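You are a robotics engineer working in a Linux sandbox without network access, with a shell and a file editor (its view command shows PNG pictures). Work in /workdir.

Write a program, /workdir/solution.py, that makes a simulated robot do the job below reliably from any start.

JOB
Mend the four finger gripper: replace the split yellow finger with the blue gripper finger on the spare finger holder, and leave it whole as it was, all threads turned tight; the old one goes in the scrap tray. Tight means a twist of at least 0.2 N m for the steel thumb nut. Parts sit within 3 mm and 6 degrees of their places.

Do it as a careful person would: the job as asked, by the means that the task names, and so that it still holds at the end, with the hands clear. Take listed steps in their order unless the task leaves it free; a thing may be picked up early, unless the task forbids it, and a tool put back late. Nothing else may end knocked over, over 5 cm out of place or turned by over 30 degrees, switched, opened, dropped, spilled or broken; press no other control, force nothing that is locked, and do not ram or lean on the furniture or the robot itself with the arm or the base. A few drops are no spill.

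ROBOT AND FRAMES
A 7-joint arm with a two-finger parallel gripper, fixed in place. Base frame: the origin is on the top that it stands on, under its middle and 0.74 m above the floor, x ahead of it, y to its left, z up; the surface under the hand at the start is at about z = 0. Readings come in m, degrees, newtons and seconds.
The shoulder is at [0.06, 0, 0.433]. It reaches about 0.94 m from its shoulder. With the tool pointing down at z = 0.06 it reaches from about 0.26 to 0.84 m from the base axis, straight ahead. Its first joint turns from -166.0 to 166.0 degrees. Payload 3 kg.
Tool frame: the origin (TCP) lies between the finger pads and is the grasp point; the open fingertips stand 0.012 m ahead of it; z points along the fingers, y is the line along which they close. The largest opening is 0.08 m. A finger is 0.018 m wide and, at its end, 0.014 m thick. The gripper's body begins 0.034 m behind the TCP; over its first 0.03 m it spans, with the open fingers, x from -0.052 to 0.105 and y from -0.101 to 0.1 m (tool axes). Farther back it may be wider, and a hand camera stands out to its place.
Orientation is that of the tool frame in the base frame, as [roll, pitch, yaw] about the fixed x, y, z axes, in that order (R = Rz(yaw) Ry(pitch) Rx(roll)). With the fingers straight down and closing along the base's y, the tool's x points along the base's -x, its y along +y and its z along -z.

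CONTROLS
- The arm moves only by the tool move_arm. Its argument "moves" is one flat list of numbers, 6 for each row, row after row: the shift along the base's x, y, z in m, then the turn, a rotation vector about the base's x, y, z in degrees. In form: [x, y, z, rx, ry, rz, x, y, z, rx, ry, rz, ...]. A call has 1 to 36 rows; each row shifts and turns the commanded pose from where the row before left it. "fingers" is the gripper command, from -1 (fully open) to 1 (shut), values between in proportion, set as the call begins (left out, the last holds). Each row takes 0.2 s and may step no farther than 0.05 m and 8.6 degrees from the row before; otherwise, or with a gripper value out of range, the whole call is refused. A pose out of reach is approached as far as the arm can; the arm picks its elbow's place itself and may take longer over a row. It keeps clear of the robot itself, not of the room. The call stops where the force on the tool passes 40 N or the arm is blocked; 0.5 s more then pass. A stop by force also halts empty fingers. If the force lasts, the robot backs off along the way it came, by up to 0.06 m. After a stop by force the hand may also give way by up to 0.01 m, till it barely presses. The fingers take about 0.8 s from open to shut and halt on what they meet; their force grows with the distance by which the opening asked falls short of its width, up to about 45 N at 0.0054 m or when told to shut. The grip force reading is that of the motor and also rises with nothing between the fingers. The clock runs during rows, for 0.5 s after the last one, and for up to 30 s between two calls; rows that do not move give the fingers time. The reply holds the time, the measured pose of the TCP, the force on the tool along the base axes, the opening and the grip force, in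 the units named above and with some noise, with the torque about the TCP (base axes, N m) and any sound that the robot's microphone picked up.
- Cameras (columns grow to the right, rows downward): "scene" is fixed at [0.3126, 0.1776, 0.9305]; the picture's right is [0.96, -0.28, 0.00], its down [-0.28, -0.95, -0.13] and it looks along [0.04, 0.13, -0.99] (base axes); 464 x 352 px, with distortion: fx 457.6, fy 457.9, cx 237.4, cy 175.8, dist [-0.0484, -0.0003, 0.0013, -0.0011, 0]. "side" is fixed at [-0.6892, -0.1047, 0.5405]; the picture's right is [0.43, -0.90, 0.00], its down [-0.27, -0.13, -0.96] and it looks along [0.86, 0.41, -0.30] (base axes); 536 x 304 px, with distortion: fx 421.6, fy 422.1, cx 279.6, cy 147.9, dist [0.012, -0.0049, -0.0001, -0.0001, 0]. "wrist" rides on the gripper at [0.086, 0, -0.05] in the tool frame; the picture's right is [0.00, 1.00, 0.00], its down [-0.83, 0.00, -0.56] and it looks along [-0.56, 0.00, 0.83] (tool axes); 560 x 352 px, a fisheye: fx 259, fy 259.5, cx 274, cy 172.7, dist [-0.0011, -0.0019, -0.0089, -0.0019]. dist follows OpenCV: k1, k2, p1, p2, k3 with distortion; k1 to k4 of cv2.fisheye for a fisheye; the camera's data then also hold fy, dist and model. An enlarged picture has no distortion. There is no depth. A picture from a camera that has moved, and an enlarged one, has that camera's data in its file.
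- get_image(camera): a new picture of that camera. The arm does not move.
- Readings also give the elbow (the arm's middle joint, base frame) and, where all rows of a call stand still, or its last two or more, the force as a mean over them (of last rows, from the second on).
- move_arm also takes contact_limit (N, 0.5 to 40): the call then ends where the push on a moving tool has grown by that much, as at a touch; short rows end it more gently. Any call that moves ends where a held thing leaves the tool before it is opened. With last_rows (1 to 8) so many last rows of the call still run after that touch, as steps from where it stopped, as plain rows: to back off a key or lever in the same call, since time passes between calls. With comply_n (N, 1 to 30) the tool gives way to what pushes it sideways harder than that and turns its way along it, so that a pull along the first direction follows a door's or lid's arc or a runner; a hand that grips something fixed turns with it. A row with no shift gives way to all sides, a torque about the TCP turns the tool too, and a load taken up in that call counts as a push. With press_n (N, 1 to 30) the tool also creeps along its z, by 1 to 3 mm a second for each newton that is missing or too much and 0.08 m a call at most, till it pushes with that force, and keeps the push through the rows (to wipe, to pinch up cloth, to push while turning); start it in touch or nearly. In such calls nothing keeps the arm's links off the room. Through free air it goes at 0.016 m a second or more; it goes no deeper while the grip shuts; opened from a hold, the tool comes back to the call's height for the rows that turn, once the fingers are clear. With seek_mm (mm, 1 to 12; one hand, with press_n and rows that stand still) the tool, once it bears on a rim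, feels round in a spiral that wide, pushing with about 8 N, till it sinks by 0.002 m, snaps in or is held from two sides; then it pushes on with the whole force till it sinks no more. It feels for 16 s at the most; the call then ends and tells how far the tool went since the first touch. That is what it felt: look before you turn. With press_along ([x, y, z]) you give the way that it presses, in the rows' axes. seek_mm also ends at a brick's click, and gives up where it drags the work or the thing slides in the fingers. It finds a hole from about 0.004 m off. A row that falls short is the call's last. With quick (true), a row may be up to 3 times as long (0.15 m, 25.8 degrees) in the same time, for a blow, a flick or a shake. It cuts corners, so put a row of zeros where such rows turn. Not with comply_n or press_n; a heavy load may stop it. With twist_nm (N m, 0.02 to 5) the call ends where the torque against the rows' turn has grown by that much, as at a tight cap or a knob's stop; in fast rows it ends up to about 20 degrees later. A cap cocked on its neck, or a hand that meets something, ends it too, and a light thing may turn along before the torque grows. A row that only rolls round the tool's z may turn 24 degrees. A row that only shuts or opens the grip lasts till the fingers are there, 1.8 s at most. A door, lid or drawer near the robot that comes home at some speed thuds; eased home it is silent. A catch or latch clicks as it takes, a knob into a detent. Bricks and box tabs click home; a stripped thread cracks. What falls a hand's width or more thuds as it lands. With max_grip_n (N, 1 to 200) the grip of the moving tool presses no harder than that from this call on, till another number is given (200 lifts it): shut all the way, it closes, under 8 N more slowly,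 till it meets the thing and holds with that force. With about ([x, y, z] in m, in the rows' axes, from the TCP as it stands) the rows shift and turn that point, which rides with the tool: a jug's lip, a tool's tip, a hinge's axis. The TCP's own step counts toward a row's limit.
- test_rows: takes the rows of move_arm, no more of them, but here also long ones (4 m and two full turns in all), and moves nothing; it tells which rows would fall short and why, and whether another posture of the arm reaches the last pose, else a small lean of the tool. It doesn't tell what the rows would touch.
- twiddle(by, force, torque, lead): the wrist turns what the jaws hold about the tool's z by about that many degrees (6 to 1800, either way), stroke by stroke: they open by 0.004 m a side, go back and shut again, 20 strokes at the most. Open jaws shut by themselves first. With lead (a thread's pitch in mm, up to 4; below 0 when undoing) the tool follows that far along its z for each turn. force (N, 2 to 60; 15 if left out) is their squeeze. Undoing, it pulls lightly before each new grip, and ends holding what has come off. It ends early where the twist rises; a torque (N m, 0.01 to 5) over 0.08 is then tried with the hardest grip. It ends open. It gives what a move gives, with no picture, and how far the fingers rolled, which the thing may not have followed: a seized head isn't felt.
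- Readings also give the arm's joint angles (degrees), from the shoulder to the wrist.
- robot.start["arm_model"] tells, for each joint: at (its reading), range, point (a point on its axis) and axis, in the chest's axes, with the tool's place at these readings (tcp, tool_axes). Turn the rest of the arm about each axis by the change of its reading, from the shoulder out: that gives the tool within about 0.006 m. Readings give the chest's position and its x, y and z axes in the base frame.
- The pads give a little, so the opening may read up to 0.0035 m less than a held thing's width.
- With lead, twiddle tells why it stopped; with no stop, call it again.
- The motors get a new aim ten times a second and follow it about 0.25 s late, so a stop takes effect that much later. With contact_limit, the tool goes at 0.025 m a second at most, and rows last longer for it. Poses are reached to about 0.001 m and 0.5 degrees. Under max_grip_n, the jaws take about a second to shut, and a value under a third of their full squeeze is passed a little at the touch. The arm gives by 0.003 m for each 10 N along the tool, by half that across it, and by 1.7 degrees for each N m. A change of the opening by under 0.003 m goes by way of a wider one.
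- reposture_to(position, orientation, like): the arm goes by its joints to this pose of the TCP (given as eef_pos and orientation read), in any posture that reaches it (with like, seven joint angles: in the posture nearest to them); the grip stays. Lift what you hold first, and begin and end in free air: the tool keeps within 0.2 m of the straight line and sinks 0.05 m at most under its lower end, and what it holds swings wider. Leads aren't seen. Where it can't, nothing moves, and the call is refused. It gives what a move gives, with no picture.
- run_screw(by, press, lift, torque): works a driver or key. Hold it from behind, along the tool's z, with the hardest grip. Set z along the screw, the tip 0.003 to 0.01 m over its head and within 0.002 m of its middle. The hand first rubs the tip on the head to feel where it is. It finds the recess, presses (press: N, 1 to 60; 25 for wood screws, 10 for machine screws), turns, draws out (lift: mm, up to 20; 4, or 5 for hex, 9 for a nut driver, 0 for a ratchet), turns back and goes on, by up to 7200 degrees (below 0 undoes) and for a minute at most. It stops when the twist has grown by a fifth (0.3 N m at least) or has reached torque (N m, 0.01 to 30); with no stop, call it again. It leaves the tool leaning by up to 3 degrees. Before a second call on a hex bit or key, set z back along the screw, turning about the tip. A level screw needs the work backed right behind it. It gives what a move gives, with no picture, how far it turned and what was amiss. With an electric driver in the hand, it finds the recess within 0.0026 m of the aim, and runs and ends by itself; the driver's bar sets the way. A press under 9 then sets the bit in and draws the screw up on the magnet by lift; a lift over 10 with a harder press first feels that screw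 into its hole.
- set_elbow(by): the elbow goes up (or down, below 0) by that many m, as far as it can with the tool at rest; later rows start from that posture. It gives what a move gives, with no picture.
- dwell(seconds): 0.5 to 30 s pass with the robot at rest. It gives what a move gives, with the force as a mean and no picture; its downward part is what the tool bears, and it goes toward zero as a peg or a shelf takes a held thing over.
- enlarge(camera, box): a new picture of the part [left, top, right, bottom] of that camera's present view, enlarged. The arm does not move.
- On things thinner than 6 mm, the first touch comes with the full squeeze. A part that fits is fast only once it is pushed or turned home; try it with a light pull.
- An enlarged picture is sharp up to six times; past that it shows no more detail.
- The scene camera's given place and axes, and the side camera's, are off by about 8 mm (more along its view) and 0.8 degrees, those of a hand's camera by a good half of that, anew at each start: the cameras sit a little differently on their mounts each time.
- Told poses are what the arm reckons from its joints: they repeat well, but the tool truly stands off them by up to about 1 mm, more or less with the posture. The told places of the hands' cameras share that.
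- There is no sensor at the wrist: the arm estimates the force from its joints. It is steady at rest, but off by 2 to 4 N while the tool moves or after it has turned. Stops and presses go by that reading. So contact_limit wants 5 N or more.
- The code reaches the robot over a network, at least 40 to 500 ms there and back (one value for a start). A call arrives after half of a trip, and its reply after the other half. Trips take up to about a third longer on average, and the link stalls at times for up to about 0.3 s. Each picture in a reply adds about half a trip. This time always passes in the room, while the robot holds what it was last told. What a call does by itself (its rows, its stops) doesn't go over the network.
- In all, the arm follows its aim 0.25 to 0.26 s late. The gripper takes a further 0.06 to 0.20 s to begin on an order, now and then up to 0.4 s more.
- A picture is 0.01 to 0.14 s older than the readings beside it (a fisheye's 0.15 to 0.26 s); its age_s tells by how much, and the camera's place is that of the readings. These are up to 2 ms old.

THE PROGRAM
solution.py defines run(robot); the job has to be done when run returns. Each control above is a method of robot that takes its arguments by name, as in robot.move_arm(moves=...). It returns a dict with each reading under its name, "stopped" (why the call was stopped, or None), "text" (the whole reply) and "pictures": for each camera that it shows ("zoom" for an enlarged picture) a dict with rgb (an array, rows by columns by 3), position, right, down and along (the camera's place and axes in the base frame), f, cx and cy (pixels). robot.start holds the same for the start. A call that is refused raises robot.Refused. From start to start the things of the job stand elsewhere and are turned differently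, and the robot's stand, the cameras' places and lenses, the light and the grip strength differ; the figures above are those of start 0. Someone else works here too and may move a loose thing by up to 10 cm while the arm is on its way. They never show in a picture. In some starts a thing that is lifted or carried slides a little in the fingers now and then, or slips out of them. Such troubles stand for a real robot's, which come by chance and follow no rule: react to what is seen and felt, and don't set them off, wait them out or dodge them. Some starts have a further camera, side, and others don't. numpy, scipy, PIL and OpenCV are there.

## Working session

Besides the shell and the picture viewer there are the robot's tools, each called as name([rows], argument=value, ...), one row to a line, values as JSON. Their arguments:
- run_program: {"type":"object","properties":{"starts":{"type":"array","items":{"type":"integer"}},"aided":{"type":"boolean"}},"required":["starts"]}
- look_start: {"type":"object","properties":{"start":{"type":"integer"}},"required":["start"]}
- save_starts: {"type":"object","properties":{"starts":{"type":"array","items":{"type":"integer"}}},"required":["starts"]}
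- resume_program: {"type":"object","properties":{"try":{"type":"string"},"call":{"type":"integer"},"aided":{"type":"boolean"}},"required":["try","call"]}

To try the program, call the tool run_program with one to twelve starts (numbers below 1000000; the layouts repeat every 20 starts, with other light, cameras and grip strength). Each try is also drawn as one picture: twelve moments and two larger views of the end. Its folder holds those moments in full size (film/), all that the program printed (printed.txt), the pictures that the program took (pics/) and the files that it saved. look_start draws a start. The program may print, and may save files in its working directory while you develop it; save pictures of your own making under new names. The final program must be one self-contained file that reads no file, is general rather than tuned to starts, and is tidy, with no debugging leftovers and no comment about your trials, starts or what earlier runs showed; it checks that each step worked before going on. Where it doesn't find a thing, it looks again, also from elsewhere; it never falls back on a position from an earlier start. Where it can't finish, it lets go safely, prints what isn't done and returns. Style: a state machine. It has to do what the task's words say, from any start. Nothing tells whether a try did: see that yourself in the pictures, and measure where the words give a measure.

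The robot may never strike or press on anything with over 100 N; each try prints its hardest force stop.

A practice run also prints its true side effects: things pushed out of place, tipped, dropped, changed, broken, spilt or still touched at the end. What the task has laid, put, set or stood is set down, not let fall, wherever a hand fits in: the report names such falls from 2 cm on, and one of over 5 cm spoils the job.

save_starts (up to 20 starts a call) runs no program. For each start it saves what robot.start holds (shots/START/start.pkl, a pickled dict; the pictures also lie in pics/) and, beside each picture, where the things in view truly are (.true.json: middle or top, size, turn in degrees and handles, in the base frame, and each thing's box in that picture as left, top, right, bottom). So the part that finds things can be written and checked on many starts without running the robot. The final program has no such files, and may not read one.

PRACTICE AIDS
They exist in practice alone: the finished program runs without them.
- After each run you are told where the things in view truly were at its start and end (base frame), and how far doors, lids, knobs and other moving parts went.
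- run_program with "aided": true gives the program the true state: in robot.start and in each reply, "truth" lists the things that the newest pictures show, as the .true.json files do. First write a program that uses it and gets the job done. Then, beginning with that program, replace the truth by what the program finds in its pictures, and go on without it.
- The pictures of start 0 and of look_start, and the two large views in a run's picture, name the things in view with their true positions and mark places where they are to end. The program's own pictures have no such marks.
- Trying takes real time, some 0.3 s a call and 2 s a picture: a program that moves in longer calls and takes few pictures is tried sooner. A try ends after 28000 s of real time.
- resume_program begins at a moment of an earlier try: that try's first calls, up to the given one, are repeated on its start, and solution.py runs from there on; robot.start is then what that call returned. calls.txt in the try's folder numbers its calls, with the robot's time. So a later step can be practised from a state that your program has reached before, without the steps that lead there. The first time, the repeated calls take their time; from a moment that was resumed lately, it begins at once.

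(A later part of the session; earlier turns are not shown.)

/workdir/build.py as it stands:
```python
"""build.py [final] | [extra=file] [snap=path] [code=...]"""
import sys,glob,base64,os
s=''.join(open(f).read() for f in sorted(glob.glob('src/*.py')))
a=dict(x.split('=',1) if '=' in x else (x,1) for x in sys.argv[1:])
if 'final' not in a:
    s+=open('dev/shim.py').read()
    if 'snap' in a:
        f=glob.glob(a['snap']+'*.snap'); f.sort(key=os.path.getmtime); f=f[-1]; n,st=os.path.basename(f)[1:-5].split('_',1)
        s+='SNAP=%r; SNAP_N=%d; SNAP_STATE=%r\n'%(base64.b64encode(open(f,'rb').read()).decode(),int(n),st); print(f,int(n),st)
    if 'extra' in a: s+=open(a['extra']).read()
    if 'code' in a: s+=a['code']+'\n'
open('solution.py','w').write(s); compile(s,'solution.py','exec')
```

```bash
cd /workdir; sed -i 's/        if V: print(.   reposture.,np.round(like))//' dry.py; python3 dry.py 4 | tail -3; python3 build.py "code=HALT=lambda job,name: job.setbacks>12 or PX.t>3600"
```

```text
carry  far thumb nut        uv [ 0.068 -0.     0.138] yaw -180 lean  14  j [ 65.  22. -23. 142.  15.  33. -16.] 0.4s
Done: the spare finger is in, both nuts are tight and the split finger is in the scrap tray.
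4 picks 12 reps 63 margin 7 cpu 30 [] 
```

run_program(starts=[200,201,202,203,205,206,207,209,210,212,218,219])

```text
start 200: the program ran to its end; ended at 1350 s after 749 calls; force stops 0; side effects: none; picture: runs/047_start200/film.png
truly, at the start (base frame, m): blue gripper finger middle [0.262, 0.318, 0.115], turned 135.0 degrees; blue gripper finger middle [0.244, 0.136, 0.049], turned -9.0 degrees; blue gripper finger middle [0.297, 0.283, 0.115], turned -45.0 degrees; blue gripper finger middle [0.269, 0.255, 0.115], turned -45.0 degrees; retainer plate middle [0.265, 0.286, 0.076], turned -135.0 degrees; red spacer middle [0.313, 0.334, 0.085], turned -135.0 degrees; red spacer middle [0.217, 0.238, 0.085], turned -135.0 degrees; steel thumb nut middle [0.313, 0.334, 0.097], turned -135.0 degrees; steel thumb nut middle [0.217, 0.238, 0.097], turned -135.0 degrees; split yellow finger middle [0.233, 0.29, 0.115], turned 135.0 degrees; mend scrap top [0.393, 0.389, 0.004], turned 142.0 degrees; gripper leaflet middle [0.464, 0.142, 0.133], turned -138.0 degrees; stock carton middle [0.265, -0.138, 0.03], turned -134.0 degrees; stock carton middle [0.221, -0.182, 0.035], turned -136.0 degrees; scrap tray middle [0.393, 0.389, 0.015], turned 142.0 degrees; stock carton middle [0.177, -0.226, 0.025], turned -138.0 degrees
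truly, at the end (base frame, m): blue gripper finger middle [0.261, 0.318, 0.115], turned 135.0 degrees; blue gripper finger middle [0.234, 0.29, 0.115], turned 135.0 degrees; blue gripper finger middle [0.297, 0.283, 0.115], turned -45.0 degrees; blue gripper finger middle [0.269, 0.255, 0.115], turned -45.0 degrees; retainer plate middle [0.207, 0.428, 0.004], turned -135.0 degrees; red spacer middle [0.45, 0.501, 0.005], turned -135.0 degrees; steel thumb nut middle [0.504, 0.471, 0.008], turned -129.0 degrees; steel thumb nut middle [0.379, 0.259, 0.008], turned -79.0 degrees; split yellow finger middle [0.394, 0.388, 0.053], turned 135.0 degrees; mend scrap top [0.393, 0.389, 0.004], turned 142.0 degrees; gripper leaflet middle [0.464, 0.142, 0.133], turned -138.0 degrees; scrap tray middle [0.393, 0.389, 0.015], turned 142.0 degrees; stock carton middle [0.733, 0.33, 0.025], turned -133.0 degrees
ch 560 at [234.7 289.3 145.9] for 142.0 slide
   touch 561 at [234.7 289.3 145.9] for 139.9 insert
[561 t1021 cpu39] release spare blue finger 
   fit confirm [566] q 0.77 [-0.6  0.5  1.2] [ 0.6 -0.1  0.3]
[566 t1027 cpu39] reach retainer plate 
   fit confirm [572] q 0.68 [-0.2  1.1  0. ] [-0.  -0.   0.1]
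   fit confirm [575] q 0.57 [1.1 0.2 0. ] [-0. -0.  0.]
[575 t1045 cpu40] search  
   recognise retainer plate [581, 584] [205.3 424.6   4. ] 1.82 [207.1 428.6   4.5] yaw 45.7 tilt 0.1
[584 t1063 cpu43] reach retainer plate 
   fit confirm [589] q 0.64 [0.6 0.  0. ] [ 0. -0.  0.]
   fit confirm [592] q 0.50 [1.  0.4 0. ] [ 0.   0.  -0.1]
[592 t1078 cpu44] search  
   recognise retainer plate [598, 601] [204.5 424.8   4. ] 1.81 [206.9 428.6   4.4] yaw 45.6 tilt 0.2
[601 t1096 cpu46] reach retainer plate 
   fit confirm [606] q 0.63 [0.7 0.  0. ] [-0.   0.   0.2]
   fit confirm [609] q 0.44 [0.4 0.9 0. ] [ 0.  -0.  -0.3]
[609 t1111 cpu48] search  
   recognise retainer plate [615, 618] [204.5 424.8   4. ] 1.81 [206.9 428.7   4.6] yaw 45.7 tilt 0.1
[618 t1130 cpu50] reach retainer plate 
   fit confirm [623] q 0.67 [ 0.7 -0.   0. ] [-0.   0.   0.1]
   fit confirm [626] q 0.54 [ 1.3 -0.2  0. ] [-0.   0.   0.2]
[626 t1145 cpu51] search  
   recognise retainer plate [632, 635] [205.  425.6   4. ] 0.37 [200.7 399.6   4. ] yaw 30.8 tilt 0.3
   recognise retainer plate [641, 644] [207.1 425.5   4. ] 0.46 [219.9 423.7   3.9] yaw 55.7 tilt 1.3
   swing [111. -18. -23. 147.  -6.  75.   5.] True
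   swing [  91.  -31.   -5.  163.  145.  -26. -195.] True
   swing [  88.    9.   -4.  159.  156.  -30. -196.] True
   recognise retainer plate [675, 678] [148.7 151.5   4. ] 0.00 False
   swing [  73.  -37.    4.  167.  155.  -26. -195.] True
   swing [ 64. -18.   1. 148.   0.  75.  -1.] True
   swing [ 64. -18.   1. 148.   0.  75.  -1.] True
   recognise retainer plate [702, 705] [476.6 628.    4. ] 0.00 False
   swing [ 29. -19. -10. 148.  -3.  75.   2.] True
   swing [ 72. -26.  45. 162. 147. -20. -34.] True
   swing [ 65.  11.  47. 152. 157. -22. -33.] True
   recognise retainer plate [726, 729] [ 56.2 228.4   4. ] 0.68 [-26.5 259.2   4. ] yaw 21.1 tilt 0.3
   swing [ 61. -22.  44. 153. 157. -19.  -9.] True
   swing [ 33.   4.  -3. 123.   0.  78.  -0.] True
   swing [ 33.   4.  -3. 123.   0.  78.  -0.] True
The retainer plate is nowhere to be found.
[748 t1348 cpu69] give_up retainer plate 
Not done: retainer plate, far spacer, near spacer, near thumb nut, far thumb nut

start 201: the program ran to its end; ended at 1004 s after 490 calls; force stops 0; side effects: mend nut1 on the floor; picture: runs/047_start201/film.png
truly, at the start (base frame, m): blue gripper finger middle [0.332, 0.247, 0.115], turned 135.0 degrees; blue gripper finger middle [0.207, 0.304, 0.049], turned 178.0 degrees; blue gripper finger middle [0.368, 0.212, 0.115], turned -45.0 degrees; blue gripper finger middle [0.339, 0.184, 0.115], turned -45.0 degrees; retainer plate middle [0.336, 0.216, 0.076], turned -135.0 degrees; red spacer middle [0.384, 0.264, 0.085], turned -135.0 degrees; red spacer middle [0.288, 0.168, 0.085], turned -135.0 degrees; steel thumb nut middle [0.384, 0.264, 0.097], turned -135.0 degrees; steel thumb nut middle [0.288, 0.168, 0.097], turned -135.0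 degrees; split yellow finger middle [0.304, 0.219, 0.115], turned 135.0 degrees; mend scrap top [0.555, 0.407, 0.004], turned -135.0 degrees; gripper leaflet middle [0.481, 0.005, 0.133], turned -134.0 degrees; scrap tray middle [0.555, 0.407, 0.015], turned -135.0 degrees
truly, at the end (base frame, m): blue gripper finger middle [0.332, 0.248, 0.115], turned 135.0 degrees; blue gripper finger middle [0.207, 0.304, 0.049], turned 178.0 degrees; blue gripper finger middle [0.368, 0.212, 0.115], turned -45.0 degrees; blue gripper finger middle [0.339, 0.184, 0.115], turned -45.0 degrees; retainer plate middle [0.336, 0.216, 0.076], turned -135.0 degrees; red spacer middle [0.384, 0.264, 0.085], turned -134.0 degrees; red spacer middle [0.288, 0.168, 0.085], turned -135.0 degrees; steel thumb nut middle [0.464, 0.315, 0.008], turned -116.0 degrees; steel thumb nut middle [-0.058, 1.279, -0.732], turned 165.0 degrees; split yellow finger middle [0.304, 0.219, 0.115], turned 135.0 degrees; mend scrap top [0.555, 0.407, 0.004], turned -135.0 degrees; gripper leaflet middle [0.483, 0.001, 0.133], turned -135.0 degrees; scrap tray middle [0.555, 0.407, 0.015], turned -135.0 degrees
truly, parts that move: door lever turns from 0 (shut) to 40 (open) degrees: -0 at the start, -0 to -0 on the way, -0 at the end
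0. -0. -0.]
[184 t371 cpu12] loosen near thumb nut 
[285 t603 cpu14] lift near thumb nut 
[288 t607 cpu14] carry near thumb nut 
   swing [   7.  -28.   18.  161. -143.  -22.  -98.] True
   sound 301 ['heard: thud, thud, thud']
carry: the held thing left the tool; the commanded pose is now the measured one
[301 t625 cpu15] recover near thumb nut 
   sound 302 ['heard: thud']
[303 t628 cpu15] search  
   recognise near thumb nut [309, 313] [287.4 256.6   7.5] 0.00 False
   recognise near thumb nut [316, 319] [393.4 245.8  13. ] 0.00 False
   recognise near thumb nut [322, 325] [296.4 151.7  13. ] 0.81 [286.6 168.4 101.4] yaw 45.9 tilt 1.1
   swing [ 95.   4. -68. 127. -18.  67. -46.] True
   swing [ 106.  -23.  -53.  155. -152.  -25.   44.] True
   swing [ 115.   11.  -44.  156. -156.  -18.   42.] True
   recognise near thumb nut [344, 347] [ 75.3 223.6  13. ] 0.00 False
   swing [  94.  -24.  -29.  162. -146.  -27.   11.] True
   swing [ 47.  -5. -16. 147.  61.   6. 112.] True
   swing [ 41.  19. -13. 136.  56.  10. 113.] True
   recognise near thumb nut [370, 373] [566.9 211.8  13. ] 0.67 [556.3 214.1  13. ] yaw 75.2 tilt 89.6
   recognise near thumb nut [376, 380] [364.1 273.1  13. ] 0.00 False
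   recognise near thumb nut [387, 390] [560.6 216.3  13. ] 0.00 False
   recognise near thumb nut [393, 396] [617.6 374.9  13. ] 0.00 False
   swing [135.  16. -78. 123.  13.  80. -12.] True
   swing [ 69. -19.   3. 148.   1.  76.  -1.] True
   swing [ 69. -19.   3. 148.   1.  76.  -1.] True
   swing [ 43. -20. -14. 148.  -4.  76.   4.] True
   swing [  -6.  -39.  -38.  168. -154.  -12.   91.] True
   swing [   5.    9.  -40.  160. -156.  -14.   93.] True
   recognise near thumb nut [430, 433] [273.5 -77.8  13. ] 0.63 [269.6 -82.6  13. ] yaw -38.4 tilt 90.6
   recognise near thumb nut [436, 439] [303.7 151.4  13. ] 0.24 [287.7 167.6  97.7] yaw 45.1 tilt 0.0
   swing [  49.  -28.  -38.  160. -158.  -16.   12.] True
   swing [  58.   34.  -10.   83.    6.   67. -119.] True
   swing [  53.   49.   -2.   81.    2.   50. -119.] True
   recognise near thumb nut [460, 463] [486.9 570.2  13. ] 0.00 False
   recognise near thumb nut [470, 473] [280.1 208.8  13. ] 0.00 False
   recognise near thumb nut [476, 479] [665.2 321.5  13. ] 0.00 False
   recognise near thumb nut [485, 488] [282.  259.8  13. ] 0.00 False
The near thumb nut is nowhere to be found.
[488 t994 cpu62] give_up near thumb nut 
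Not done: split yellow finger, spare blue finger, near thumb nut, far thumb nut

start 202: the program ran to its end; ended at 1101 s after 627 calls; force stops 0; side effects: none; picture: runs/047_start202/film.png
truly, at the start (base frame, m): blue gripper finger middle [0.403, 0.318, 0.115], turned 135.0 degrees; blue gripper finger middle [0.193, 0.271, 0.049], turned -39.0 degrees; blue gripper finger middle [0.438, 0.283, 0.115], turned -45.0 degrees; blue gripper finger middle [0.41, 0.255, 0.115], turned -45.0 degrees; retainer plate middle [0.407, 0.286, 0.076], turned -135.0 degrees; red spacer middle [0.455, 0.334, 0.085], turned -135.0 degrees; red spacer middle [0.359, 0.238, 0.085], turned -135.0 degrees; steel thumb nut middle [0.455, 0.334, 0.097], turned -135.0 degrees; steel thumb nut middle [0.359, 0.238, 0.097], turned -135.0 degrees; split yellow finger middle [0.375, 0.29, 0.115], turned 135.0 degrees; mend scrap top [0.626, 0.477, 0.004], turned -135.0 degrees; spare finger holder middle [0.166, 0.187, 0.007], turned -135.0 degrees
truly, at the end (base frame, m): blue gripper finger middle [0.403, 0.318, 0.115], turned 135.0 degrees; blue gripper finger middle [0.375, 0.29, 0.115], turned 135.0 degrees; blue gripper finger middle [0.439, 0.283, 0.115], turned -45.0 degrees; blue gripper finger middle [0.41, 0.255, 0.115], turned -45.0 degrees; retainer plate middle [0.406, 0.286, 0.076], turned -135.0 degrees; red spacer middle [0.454, 0.334, 0.085], turned -134.0 degrees; red spacer middle [0.393, 0.189, 0.005], turned -74.0 degrees; steel thumb nut middle [0.534, 0.385, 0.008], turned -114.0 degrees; steel thumb nut middle [0.308, 0.188, 0.008], turned -100.0 degrees; split yellow finger middle [0.626, 0.478, 0.053], turned 136.0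 degrees; mend scrap top [0.626, 0.478, 0.004], turned -135.0 degrees; gripper leaflet middle [0.566, 0.142, 0.133], turned -143.0 degrees; scrap tray middle [0.626, 0.478, 0.015], turned -135.0 degrees
ift retainer plate 
[493 t934 cpu34] carry retainer plate 
[494 t939 cpu34] insert retainer plate -> [406.4 286.7  75.9] yaw 45.2 tilt 0.0
   fit locate_in_hand [496] q 0.89 [-0.1  0.4 -0.4] [ 0.2 -0.   0. ]
   touch 564 at [451.7 331.7  85.5] for 83.9 slide
   touch 567 at [451.5 331.6  85.6] for 79.4 insert
[567 t1017 cpu36] release retainer plate 
   fit confirm [572] q 0.92 [-0.1 -0.1  0. ] [-0.  -0.  -0.1]
[572 t1023 cpu36] reach far spacer 
   fit confirm [577] q 1.00 [0.1 0.  0. ] [-0. -0.  0.]
   fit confirm [580] q 0.97 [-0.1 -0.2  0. ] [-0. -0.  0.]
[582 t1038 cpu38] lift far spacer 
[585 t1042 cpu38] carry far spacer 
[586 t1047 cpu38] insert far spacer -> [454.6 334.9  84.9] yaw 45.4 tilt 0.0
   fit locate_in_hand [588] q 0.73 [-0.1 -0.1 -0.1] [-0.1 -2.3 -0.1]
   fit seat_offset [588] q 0.93 [-0.1 -0.   0. ] [ 0.   0.  -0.1]
   touch 598 at [454.7 335.   94.4] for 88.4 insert
[598 t1063 cpu39] release far spacer 
   fit confirm [603] q 0.96 [-0.  -0.   0.9] [-0.  0. -0.]
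[603 t1069 cpu39] reach near spacer 
reach: the arm has no way to get there
[603 t1069 cpu39] recover near spacer 
[605 t1074 cpu39] reach near spacer 
reach: the arm has no way to get there
[605 t1074 cpu39] recover near spacer 
[607 t1076 cpu39] reach near spacer 
reach: the arm has no way to get there
[607 t1076 cpu39] recover near spacer 
[609 t1079 cpu39] reach near spacer 
reach: the arm has no way to get there
[609 t1079 cpu40] recover near spacer 
[611 t1081 cpu40] reach near spacer 
reach: the arm has no way to get there
[611 t1081 cpu40] recover near spacer 
[613 t1084 cpu40] reach near spacer 
reach: the arm has no way to get there
[613 t1084 cpu40] recover near spacer 
[615 t1086 cpu40] reach near spacer 
reach: the arm has no way to get there
[615 t1086 cpu40] recover near spacer 
[617 t1088 cpu40] reach near spacer 
reach: the arm has no way to get there
[617 t1088 cpu41] recover near spacer 
[619 t1091 cpu41] reach near spacer 
reach: the arm has no way to get there
[619 t1091 cpu41] recover near spacer 
[621 t1093 cpu41] reach near spacer 
reach: the arm has no way to get there
[621 t1093 cpu41] recover near spacer 
[623 t1096 cpu41] reach near spacer 
reach: the arm has no way to get there
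[623 t1096 cpu41] recover near spacer 
[625 t1098 cpu41] reach near spacer 
reach: the arm has no way to get there
[625 t1098 cpu42] recover near spacer 
[627 t1101 cpu42] reach near spacer 
reach: the arm has no way to get there
[627 t1101 cpu42] recover near spacer 
halted

start 203: the program ran to its end; ended at 2187 s after 1049 calls; force stops 0; side effects: none; picture: runs/047_start203/film.png
truly, at the start (base frame, m): blue gripper finger middle [0.332, 0.247, 0.115], turned 135.0 degrees; blue gripper finger middle [0.342, 0.106, 0.049], turned 106.0 degrees; blue gripper finger middle [0.368, 0.212, 0.115], turned -45.0 degrees; blue gripper finger middle [0.339, 0.184, 0.115], turned -45.0 degrees; retainer plate middle [0.336, 0.216, 0.076], turned -135.0 degrees; red spacer middle [0.384, 0.264, 0.085], turned -135.0 degrees; red spacer middle [0.288, 0.168, 0.085], turned -135.0 degrees; steel thumb nut middle [0.384, 0.264, 0.097], turned -135.0 degrees; steel thumb nut middle [0.288, 0.168, 0.097], turned -135.0 degrees; split yellow finger middle [0.304, 0.219, 0.115], turned 135.0 degrees; mend scrap top [0.555, 0.407, 0.004], turned -135.0 degrees; gripper leaflet middle [0.527, 0.063, 0.133], turned -134.0 degrees; stock carton middle [0.336, -0.209, 0.03], turned -134.0 degrees; stock carton middle [0.292, -0.252, 0.035], turned -136.0 degrees
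truly, at the end (base frame, m): blue gripper finger middle [0.332, 0.248, 0.115], turned 135.0 degrees; blue gripper finger middle [0.305, 0.219, 0.115], turned 134.0 degrees; blue gripper finger middle [0.368, 0.212, 0.115], turned -45.0 degrees; blue gripper finger middle [0.34, 0.184, 0.115], turned -45.0 degrees; retainer plate middle [0.337, 0.215, 0.076], turned -135.0 degrees; red spacer middle [0.384, 0.263, 0.085], turned -137.0 degrees; red spacer middle [0.288, 0.168, 0.085], turned -113.0 degrees; steel thumb nut middle [0.384, 0.264, 0.097], turned -178.0 degrees; steel thumb nut middle [0.288, 0.168, 0.097], turned -70.0 degrees; split yellow finger middle [0.556, 0.407, 0.053], turned 135.0 degrees; mend scrap top [0.555, 0.407, 0.004], turned -135.0 degrees; scrap tray middle [0.555, 0.407, 0.015], turned -135.0 degrees; stock carton middle [0.76, 0.216, 0.035], turned -138.0 degrees; stock carton middle [0.804, 0.26, 0.025], turned -133.0 degrees; gripper leaflet middle [0.527, 0.063, 0.133], turned -134.0 degrees; stock carton middle [0.848, 0.303, 0.03], turned -135.0 degrees
 -16.   26.   39.  138.  -67.   16. -121.] True
   fit confirm [739] q 0.69 [-1.1 -0.6  0. ] [ 0.  -0.   0.1]
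   fit confirm [742] q 0.86 [-0.7 -0.1  0. ] [-0.  0. -0.]
[744 t1484 cpu60] lift near thumb nut 
[747 t1489 cpu60] carry near thumb nut 
   swing [ -11.  -16.   42.  153.  -51.   10. -123.] True
   swing [ -15.  -30.   44.  156. -132.  -11.  -76.] True
   swing [ -31.    6.   48.  161. -133.   -4.  -75.] True
[762 t1514 cpu60] insert near thumb nut -> [287.7 167.2  97.8] yaw 127.9 tilt 0.0
   fit locate_in_hand [764] q 0.85 [ 0.7  0.6 -0.9] [-0.2  0.1 -0.1]
   fit seat_offset [764] q 0.82 [-0.5 -0.7  0.4] [0. 0. 0.]
   touch 771 at [286.9 166.5 115.6] for 110.4 insert
[771 t1527 cpu61] tighten near thumb nut 
-0.45 -0.45 -0.45 S0.45 S0.45 S0.45 [879 t1797 cpu62] release near thumb nut 
   fit confirm [884] q 0.92 [ 0.1 -0.5  1.6] [ 0.1 -0.  -0. ]
[884 t1803 cpu62] reach far thumb nut 
reach: stopped in row 9: the arm was blocked (arm near the robot's body); the commanded pose is now the measured one
[885 t1808 cpu63] recover far thumb nut 
[887 t1813 cpu63] reach far thumb nut 
   swing [  81.  -37.  -86.  154. -149.  -17.  -39.] True
   swing [ 51.  14. -10. 114.  -0.  76. -22.] True
   swing [ 40.  23.  -1. 125.  -9.  44. -21.] True
   fit confirm [909] q 0.77 [-0.1  0.2  0. ] [-0. -0.  0.]
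   fit confirm [912] q 0.77 [0.4 0.6 0. ] [ 0.  0. -0.]
[914 t1856 cpu66] lift far thumb nut 
[917 t1861 cpu66] carry far thumb nut 
[918 t1865 cpu66] insert far thumb nut -> [383.7 263.6  97.8] yaw 23.1 tilt 0.0
   fit locate_in_hand [920] q 0.88 [ 0.8  0.5 -0.9] [ 0.1  0.3 -0. ]
   fit seat_offset [920] q 0.82 [0.5 0.4 0.3] [0. 0. 0.]
   touch 928 at [385.1 264.4 115.2] for 110.2 insert
[928 t1880 cpu66] tighten far thumb nut 
-0.45 -0.45 S0.45 S0.45 S0.45 [1033 t2155 cpu67] release far thumb nut 
   fit confirm [1038] q 0.89 [0.  0.5 1.4] [-0.1  0.  -0. ]
[1038 t2162 cpu67] inspect  
   fit confirm [1041, 1044] q 0.90 [ 0.   0.1 -0.1] [-0.2  0.1 -0.1]
   fit confirm [1041, 1044] q 0.82 [-0.  -0.3  0.1] [ 0.1 -0.1  0.1]
   fit confirm [1041, 1044] q 0.98 [-0.   0.  -0.1] [ 0.1 -0.1 -0.4]
   fit confirm [1041, 1044] q 1.00 [-0.1 -0.2  0. ] [0.1 0.1 0.2]
   fit confirm [1041, 1044] q 0.88 [ 0.2 -0.8 -1.1] [-0.3 -0.7 -0.1]
   fit confirm [1047] q 1.00 [ 0.7 -0.6  0. ] [-0. -0. -0.]
   fit confirm [1048] q 0.87 [-0.1 -0.9  0. ] [0.  0.  1.2]
[1048 t2184 cpu69] finish  
Done: the spare finger is in, both nuts are tight and the split finger is in the scrap tray.

start 205: the program ran to its end; ended at 1809 s after 1028 calls; force stops 0; side effects: none; picture: runs/047_start205/film.png
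truly, at the start (base frame, m): blue gripper finger middle [0.297, 0.354, 0.115], turned 135.0 degrees; blue gripper finger middle [0.197, 0.221, 0.049], turned -48.0 degrees; blue gripper finger middle [0.332, 0.318, 0.115], turned -45.0 degrees; blue gripper finger middle [0.304, 0.29, 0.115], turned -45.0 degrees; retainer plate middle [0.301, 0.322, 0.076], turned -135.0 degrees; red spacer middle [0.349, 0.37, 0.085], turned -135.0 degrees; red spacer middle [0.252, 0.274, 0.085], turned -135.0 degrees; steel thumb nut middle [0.349, 0.37, 0.097], turned -135.0 degrees; steel thumb nut middle [0.252, 0.274, 0.097], turned -135.0 degrees; split yellow finger middle [0.269, 0.325, 0.115], turned 135.0 degrees; mend scrap top [0.52, 0.513, 0.004], turned -135.0 degrees; gripper leaflet middle [0.441, 0.147, 0.133], turned -142.0 degrees; scrap tray middle [0.52, 0.513, 0.015], turned -135.0 degrees; spare finger holder middle [0.06, 0.223, 0.007], turned -135.0 degrees
truly, at the end (base frame, m): blue gripper finger middle [0.297, 0.354, 0.115], turned 135.0 degrees; blue gripper finger middle [0.269, 0.325, 0.115], turned 135.0 degrees; blue gripper finger middle [0.332, 0.318, 0.115], turned -45.0 degrees; blue gripper finger middle [0.304, 0.29, 0.115], turned -45.0 degrees; retainer plate middle [0.301, 0.322, 0.076], turned -135.0 degrees; red spacer middle [0.349, 0.369, 0.085], turned -133.0 degrees; red spacer middle [0.252, 0.273, 0.085], turned -137.0 degrees; steel thumb nut middle [0.349, 0.37, 0.097], turned 176.0 degrees; steel thumb nut middle [0.252, 0.274, 0.097], turned -98.0 degrees; split yellow finger middle [0.522, 0.513, 0.053], turned 135.0 degrees; mend scrap top [0.52, 0.513, 0.004], turned -135.0 degrees; scrap tray middle [0.52,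 0.513, 0.015], turned -135.0 degrees; stock carton middle [0.725, 0.322, 0.035], turned -138.0 degrees; stock carton middle [0.769, 0.366, 0.025], turned -133.0 degrees; gripper leaflet middle [0.441, 0.147, 0.133], turned -142.0 degrees; stock carton middle [0.812, 0.409, 0.03], turned -135.0 degrees
 0.2]
   touch 711 at [251.9 273.   95.5] for 93.5 slide
   touch 712 at [251.8 273.   95.4] for 89.5 insert
[712 t1162 cpu51] release near spacer 
   fit confirm [717] q 0.97 [-0.1 -0.4  2.3] [ 0. -0.  0.]
[717 t1168 cpu51] reach near thumb nut 
   fit confirm [722] q 0.67 [-1.3 -0.5  0. ] [-0.  -0.   0.1]
   fit confirm [725] q 0.76 [-0.4  0.2  0. ] [ 0.   0.  -0.1]
[727 t1185 cpu53] lift near thumb nut 
[730 t1189 cpu53] carry near thumb nut 
   swing [  18.    2.   34.  133.  -53.   47. -118.] True
   swing [ 16. -28.  24. 167. -98. -18. -88.] True
   swing [ 19.   5.  20. 161. -99.  -0. -88.] True
[744 t1207 cpu54] insert near thumb nut -> [252.5 273.4  97.5] yaw 127.9 tilt 0.0
   fit locate_in_hand [746] q 0.89 [ 1.   0.1 -1. ] [ 0.   0.  -0.1]
   fit seat_offset [746] q 0.94 [-0.7 -0.7  0.4] [0. 0. 0.]
   touch 753 at [251.5 272.5 115.2] for 110.1 insert
[753 t1217 cpu55] tighten near thumb nut 
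-0.45 -0.45 -0.45 S0.45 -0.45 -0.45 S0.45 S0.43 [867 t1491 cpu56] release near thumb nut 
   fit confirm [872] q 0.93 [-0.2  0.2  0.8] [-0. -0.  0.]
[872 t1497 cpu56] reach far thumb nut 
   swing [  21.  -17.    6.  162. -109.  -22. -103.] True
   swing [ 48.   3.   3. 132. -16.  43. -14.] True
   swing [ 52.  30.  -3. 114.  -4.  49. -15.] True
   fit confirm [889] q 0.71 [-0.  -0.1  0. ] [-0. -0.  0.]
   fit confirm [892] q 0.76 [0.3 0.2 0. ] [-0.  -0.   0.3]
[894 t1524 cpu58] lift far thumb nut 
[897 t1528 cpu58] carry far thumb nut 
[898 t1532 cpu58] insert far thumb nut -> [348.4 369.9  97.5] yaw 23.2 tilt 0.0
   fit locate_in_hand [900] q 0.88 [ 0.7 -0.2 -1.2] [-0.2  0.3 -0.1]
   fit seat_offset [900] q 0.83 [0.7 0.7 0.1] [0. 0. 0.]
   touch 907 at [349.2 370.3 115.1] for 109.6 insert
[907 t1543 cpu59] tighten far thumb nut 
-0.45 -0.45 S0.45 S0.45 S0.45 [1012 t1787 cpu60] release far thumb nut 
   fit confirm [1017] q 0.95 [-0.1  0.2  0.7] [-0.1 -0.   0. ]
[1017 t1793 cpu60] inspect  
   fit confirm [1020, 1023] q 0.48 [-0.2 -0.3  0. ] [0.2 0.4 0.2]
   fit confirm [1020, 1023] q 0.74 [-0.   0.1 -0.1] [-0.   0.  -0.1]
   fit confirm [1020, 1023] q 0.94 [-0.1  0.   0. ] [-0.  -0.1 -0.1]
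   fit confirm [1020, 1023] q 0.74 [ 0.1 -0.1  0.1] [-0.1 -0.2 -0.4]
   fit confirm [1020, 1023] q 0.90 [ 0.2 -0.1 -0.9] [ 0.2  0.1 -0.3]
   fit confirm [1026] q 0.82 [0.6 0.8 0. ] [-0. -0.  0.]
   fit confirm [1027] q 0.81 [0.  0.7 0. ] [0.  0.  1.5]
[1027 t1808 cpu61] finish  
Done: the spare finger is in, both nuts are tight and the split finger is in the scrap tray.

start 206: the program ran to its end; ended at 842 s after 400 calls; force stops 0; side effects: none; picture: runs/047_start206/film.png
truly, at the start (base frame, m): blue gripper finger middle [0.332, 0.318, 0.115], turned 135.0 degrees; blue gripper finger middle [0.143, 0.3, 0.049], turned -67.0 degrees; blue gripper finger middle [0.368, 0.283, 0.115], turned -45.0 degrees; blue gripper finger middle [0.339, 0.255, 0.115], turned -45.0 degrees; retainer plate middle [0.336, 0.286, 0.076], turned -135.0 degrees; red spacer middle [0.384, 0.334, 0.085], turned -135.0 degrees; red spacer middle [0.288, 0.238, 0.085], turned -135.0 degrees; steel thumb nut middle [0.384, 0.334, 0.097], turned -135.0 degrees; steel thumb nut middle [0.288, 0.238, 0.097], turned -135.0 degrees; split yellow finger middle [0.304, 0.29, 0.115], turned 135.0 degrees; mend scrap top [0.416, 0.395, 0.004], turned 153.0 degrees; scrap tray middle [0.416, 0.395, 0.015], turned 153.0 degrees; spare finger holder middle [0.095, 0.187, 0.007], turned -135.0 degrees; gripper leaflet middle [0.535, 0.143, 0.133], turned -133.0 degrees
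truly, at the end (base frame, m): blue gripper finger middle [0.332, 0.318, 0.115], turned 135.0 degrees; blue gripper finger middle [0.143, 0.3, 0.049], turned -67.0 degrees; blue gripper finger middle [0.368, 0.283, 0.115], turned -45.0 degrees; blue gripper finger middle [0.339, 0.255, 0.115], turned -45.0 degrees; retainer plate middle [0.336, 0.286, 0.076], turned -135.0 degrees; red spacer middle [0.548, 0.414, 0.005], turned -133.0 degrees; red spacer middle [0.209, 0.358, 0.005], turned -165.0 degrees; steel thumb nut middle [0.548, 0.357, 0.008], turned -82.0 degrees; steel thumb nut middle [0.307, 0.146, 0.008], turned -149.0 degrees; split yellow finger middle [0.304, 0.29, 0.115], turned 135.0 degrees; mend scrap top [0.416, 0.395, 0.004], turned 153.0 degrees; scrap tray middle [0.416, 0.395, 0.015], turned 153.0 degrees; gripper leaflet middle [0.535, 0.142, 0.133], turned -133.0 degrees; stock carton middle [0.76, 0.286, 0.035], turned -138.0 degrees; stock carton middle [0.804, 0.33, 0.025], turned -133.0 degrees; stock carton middle [0.848, 0.374, 0.03], turned -135.0 degrees
 swing [   5.   -4.   45.  168.   11.   14. -186.] True
   fit confirm [335] q 0.93 [0.1 0.1 0.5] [-0.  0.  0.]
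[337 t658 cpu36] lift near spacer 
[340 t663 cpu36] carry near spacer 
[343 t668 cpu37] set_down near spacer -> [208.4 356.3   4.2] yaw 15.0 tilt 0.0
   fit locate_in_hand [344] q 0.67 [-1.   0.5  0.4] [-0.3  0.8  0. ]
   touch 348 at [208.2 357.3  14.3] for 8.7 set_down
[348 t676 cpu37] release near spacer 
   fit confirm [353] q 0.97 [0.4 0.7 0. ] [-0. -0. -0.]
[353 t682 cpu41] reach far spacer 
   fit confirm [358] q 0.91 [-0.5  0.6  1.4] [-0.  0.  0.]
[360 t704 cpu45] lift far spacer 
[363 t708 cpu45] carry far spacer 
[366 t714 cpu46] set_down far spacer -> [547.8 412.7   4.2] yaw 45.0 tilt 0.0
   fit locate_in_hand [367] q 0.71 [ 0.5 -0.2 -0.5] [ 0.1 -3.5  0. ]
   touch 371 at [547.9 412.9  13.5] for 7.1 set_down
[371 t722 cpu46] release far spacer 
   fit confirm [376] q 0.99 [-0.2  0.3  0. ] [0. 0. 0.]
[376 t728 cpu51] reach retainer plate 
reach: the arm has no way to get there
[376 t728 cpu53] recover retainer plate 
[378 t741 cpu58] reach retainer plate 
reach: the arm has no way to get there
[378 t741 cpu60] recover retainer plate 
[380 t750 cpu65] reach retainer plate 
reach: the arm has no way to get there
[380 t750 cpu68] recover retainer plate 
[382 t759 cpu72] reach retainer plate 
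reach: the arm has no way to get there
[382 t759 cpu75] recover retainer plate 
[384 t769 cpu79] reach retainer plate 
reach: the arm has no way to get there
[384 t769 cpu82] recover retainer plate 
[386 t778 cpu86] reach retainer plate 
reach: the arm has no way to get there
[386 t778 cpu89] recover retainer plate 
[388 t787 cpu93] reach retainer plate 
reach: the arm has no way to get there
[388 t787 cpu96] recover retainer plate 
[390 t796 cpu101] reach retainer plate 
reach: the arm has no way to get there
[390 t796 cpu103] recover retainer plate 
[392 t805 cpu107] reach retainer plate 
reach: the arm has no way to get there
[392 t805 cpu110] recover retainer plate 
[394 t814 cpu115] reach retainer plate 
reach: the arm has no way to get there
[394 t814 cpu118] recover retainer plate 
[396 t823 cpu122] reach retainer plate 
reach: the arm has no way to get there
[396 t823 cpu125] recover retainer plate 
[398 t832 cpu129] reach retainer plate 
reach: the arm has no way to get there
[398 t832 cpu132] recover retainer plate 
[400 t842 cpu136] reach retainer plate 
reach: the arm has no way to get there
[400 t842 cpu139] recover retainer plate 
halted

start 207: the program ran to its end; ended at 1030 s after 462 calls; force stops 0; side effects: none; picture: runs/047_start207/film.png
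truly, at the start (base frame, m): blue gripper finger middle [0.368, 0.283, 0.115], turned 135.0 degrees; blue gripper finger middle [0.222, 0.254, 0.049], turned -160.0 degrees; blue gripper finger middle [0.403, 0.247, 0.115], turned -45.0 degrees; blue gripper finger middle [0.375, 0.219, 0.115], turned -45.0 degrees; retainer plate middle [0.371, 0.251, 0.076], turned -135.0 degrees; red spacer middle [0.419, 0.299, 0.085], turned -135.0 degrees; red spacer middle [0.323, 0.203, 0.085], turned -135.0 degrees; steel thumb nut middle [0.419, 0.299, 0.097], turned -135.0 degrees; steel thumb nut middle [0.323, 0.203, 0.097], turned -135.0 degrees; split yellow finger middle [0.339, 0.255, 0.115], turned 135.0 degrees; mend scrap top [0.482, 0.371, 0.004], turned -4.0 degrees; scrap tray middle [0.482, 0.371, 0.015], turned -4.0 degrees; gripper leaflet middle [0.547, 0.096, 0.133], turned -134.0 degrees; stock carton middle [0.795, 0.251, 0.035], turned -138.0 degrees
truly, at the end (base frame, m): blue gripper finger middle [0.367, 0.283, 0.115], turned 135.0 degrees; blue gripper finger middle [0.222, 0.254, 0.049], turned -160.0 degrees; blue gripper finger middle [0.403, 0.248, 0.115], turned -45.0 degrees; blue gripper finger middle [0.375, 0.219, 0.115], turned -45.0 degrees; retainer plate middle [0.371, 0.251, 0.076], turned -135.0 degrees; red spacer middle [0.341, 0.421, 0.005], turned -135.0 degrees; red spacer middle [0.285, 0.338, 0.005], turned -75.0 degrees; steel thumb nut middle [0.328, 0.378, 0.008], turned -115.0 degrees; steel thumb nut middle [0.372, 0.138, 0.008], turned -90.0 degrees; split yellow finger middle [0.339, 0.255, 0.115], turned 135.0 degrees; mend scrap top [0.482, 0.371, 0.004], turned -4.0 degrees; scrap tray middle [0.482, 0.371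, 0.015], turned -4.0 degrees; gripper leaflet middle [0.547, 0.096, 0.133], turned -134.0 degrees
  25.  19. 113.] True
[391 t833 cpu46] set_down near spacer -> [285.3 334.4   4.1] yaw 105.4 tilt 0.0
   fit locate_in_hand [392] q 0.77 [-0.5 -0.1  0.5] [ 0.   1.4 -0. ]
   touch 396 at [285.5 336.   13.4] for 7.6 set_down
[396 t842 cpu46] release near spacer 
   fit confirm [401] q 1.00 [-0.2  1.8  0. ] [0. 0. 0.]
[401 t850 cpu50] reach far spacer 
   swing [ 84. -19. -43. 147.  12.  55. 113.] True
   swing [ 41. -11.  -3. 148.   2.  36.  -9.] True
   swing [ 46.  13.  -6. 144.   3.  23.  -8.] True
   fit confirm [420] q 0.93 [-0.   0.   1.4] [-0.  0. -0.]
[422 t890 cpu57] lift far spacer 
[425 t897 cpu57] carry far spacer 
[428 t902 cpu57] set_down far spacer -> [341.3 419.6   4.1] yaw 45.4 tilt 0.0
   fit locate_in_hand [429] q 0.69 [ 0.  -0.5 -0.8] [ 0.2 -3.4  0. ]
   touch 433 at [341.6 420.3  14.3] for 7.4 set_down
[433 t912 cpu57] release far spacer 
   fit confirm [438] q 0.98 [0.3 0.5 0. ] [0. 0. 0.]
[438 t919 cpu61] reach retainer plate 
reach: the arm has no way to get there
[438 t919 cpu64] recover retainer plate 
[440 t932 cpu68] reach retainer plate 
reach: the arm has no way to get there
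[440 t932 cpu70] recover retainer plate 
[442 t941 cpu74] reach retainer plate 
reach: the arm has no way to get there
[442 t941 cpu77] recover retainer plate 
[444 t950 cpu81] reach retainer plate 
reach: the arm has no way to get there
[444 t950 cpu83] recover retainer plate 
[446 t959 cpu87] reach retainer plate 
reach: the arm has no way to get there
[446 t959 cpu90] recover retainer plate 
[448 t968 cpu93] reach retainer plate 
reach: the arm has no way to get there
[448 t968 cpu96] recover retainer plate 
[450 t976 cpu100] reach retainer plate 
reach: the arm has no way to get there
[450 t976 cpu103] recover retainer plate 
[452 t986 cpu106] reach retainer plate 
reach: the arm has no way to get there
[452 t986 cpu109] recover retainer plate 
[454 t994 cpu113] reach retainer plate 
reach: the arm has no way to get there
[454 t994 cpu115] recover retainer plate 
[456 t1003 cpu119] reach retainer plate 
reach: the arm has no way to get there
[456 t1003 cpu121] recover retainer plate 
[458 t1012 cpu125] reach retainer plate 
reach: the arm has no way to get there
[458 t1012 cpu128] recover retainer plate 
[460 t1021 cpu132] reach retainer plate 
reach: the arm has no way to get there
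[460 t1021 cpu134] recover retainer plate 
[462 t1030 cpu138] reach retainer plate 
reach: the arm has no way to get there
[462 t1030 cpu141] recover retainer plate 
halted

start 209: the program ran to its end; ended at 1928 s after 962 calls; force stops 0; side effects: none; picture: runs/047_start209/film.png
truly, at the start (base frame, m): blue gripper finger middle [0.332, 0.389, 0.115], turned 135.0 degrees; blue gripper finger middle [0.17, 0.305, 0.049], turned 74.0 degrees; blue gripper finger middle [0.368, 0.354, 0.115], turned -45.0 degrees; blue gripper finger middle [0.339, 0.325, 0.115], turned -45.0 degrees; retainer plate middle [0.336, 0.357, 0.076], turned -135.0 degrees; red spacer middle [0.384, 0.405, 0.085], turned -135.0 degrees; red spacer middle [0.288, 0.309, 0.085], turned -135.0 degrees; steel thumb nut middle [0.384, 0.405, 0.097], turned -135.0 degrees; steel thumb nut middle [0.288, 0.309, 0.097], turned -135.0 degrees; split yellow finger middle [0.304, 0.361, 0.115], turned 135.0 degrees; mend scrap top [0.455, 0.47, 0.004], turned -7.0 degrees; gripper leaflet middle [0.51, 0.186, 0.133], turned -135.0 degrees; stock carton middle [0.76, 0.357, 0.035], turned -138.0 degrees; scrap tray middle [0.455, 0.47, 0.015], turned -7.0 degrees; stock carton middle [0.336, -0.067, 0.03], turned -134.0 degrees; stock carton middle [0.804, 0.401, 0.025], turned -133.0 degrees
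truly, at the end (base frame, m): blue gripper finger middle [0.332, 0.389, 0.115], turned 135.0 degrees; blue gripper finger middle [0.304, 0.36, 0.115], turned 136.0 degrees; blue gripper finger middle [0.368, 0.354, 0.115], turned -45.0 degrees; blue gripper finger middle [0.34, 0.325, 0.115], turned -45.0 degrees; retainer plate middle [0.336, 0.357, 0.076], turned -136.0 degrees; red spacer middle [0.384, 0.405, 0.085], turned -131.0 degrees; red spacer middle [0.288, 0.309, 0.085], turned -136.0 degrees; steel thumb nut middle [0.384, 0.405, 0.097], turned 162.0 degrees; steel thumb nut middle [0.288, 0.309, 0.097], turned -175.0 degrees; split yellow finger middle [0.456, 0.469, 0.053], turned 135.0 degrees; mend scrap top [0.456, 0.47, 0.004], turned -7.0 degrees; scrap tray middle [0.456, 0.47, 0.015], turned -7.0 degrees; gripper leaflet middle [0.511, 0.185, 0.133], turned -135.0 degrees; stock carton middle [0.76, 0.357, 0.035], turned -138.0 degrees
hand [637] q 0.73 [ 0.3  0.4 -0.3] [-0.  -2.6 -0. ]
   fit seat_offset [637] q 0.86 [ 0.4 -0.2  0.1] [ 0.  0. -0.]
   touch 647 at [287.9 309.1 102.5] for 99.6 slide
   touch 650 at [288.  309.  102.6] for 99.5 slide
   touch 653 at [288.1 308.4 102.6] for 99.7 slide
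   touch 656 at [287.9 309.3 102.4] for 99.6 slide
   touch 659 at [288.1 308.7 102.7] for 99.4 slide
   touch 665 at [287.8 308.8  94.6] for 88.7 insert
[665 t1243 cpu43] release near spacer 
   fit confirm [670] q 0.95 [0.3 0.1 0.6] [-0.  0.  0.]
[670 t1249 cpu43] reach near thumb nut 
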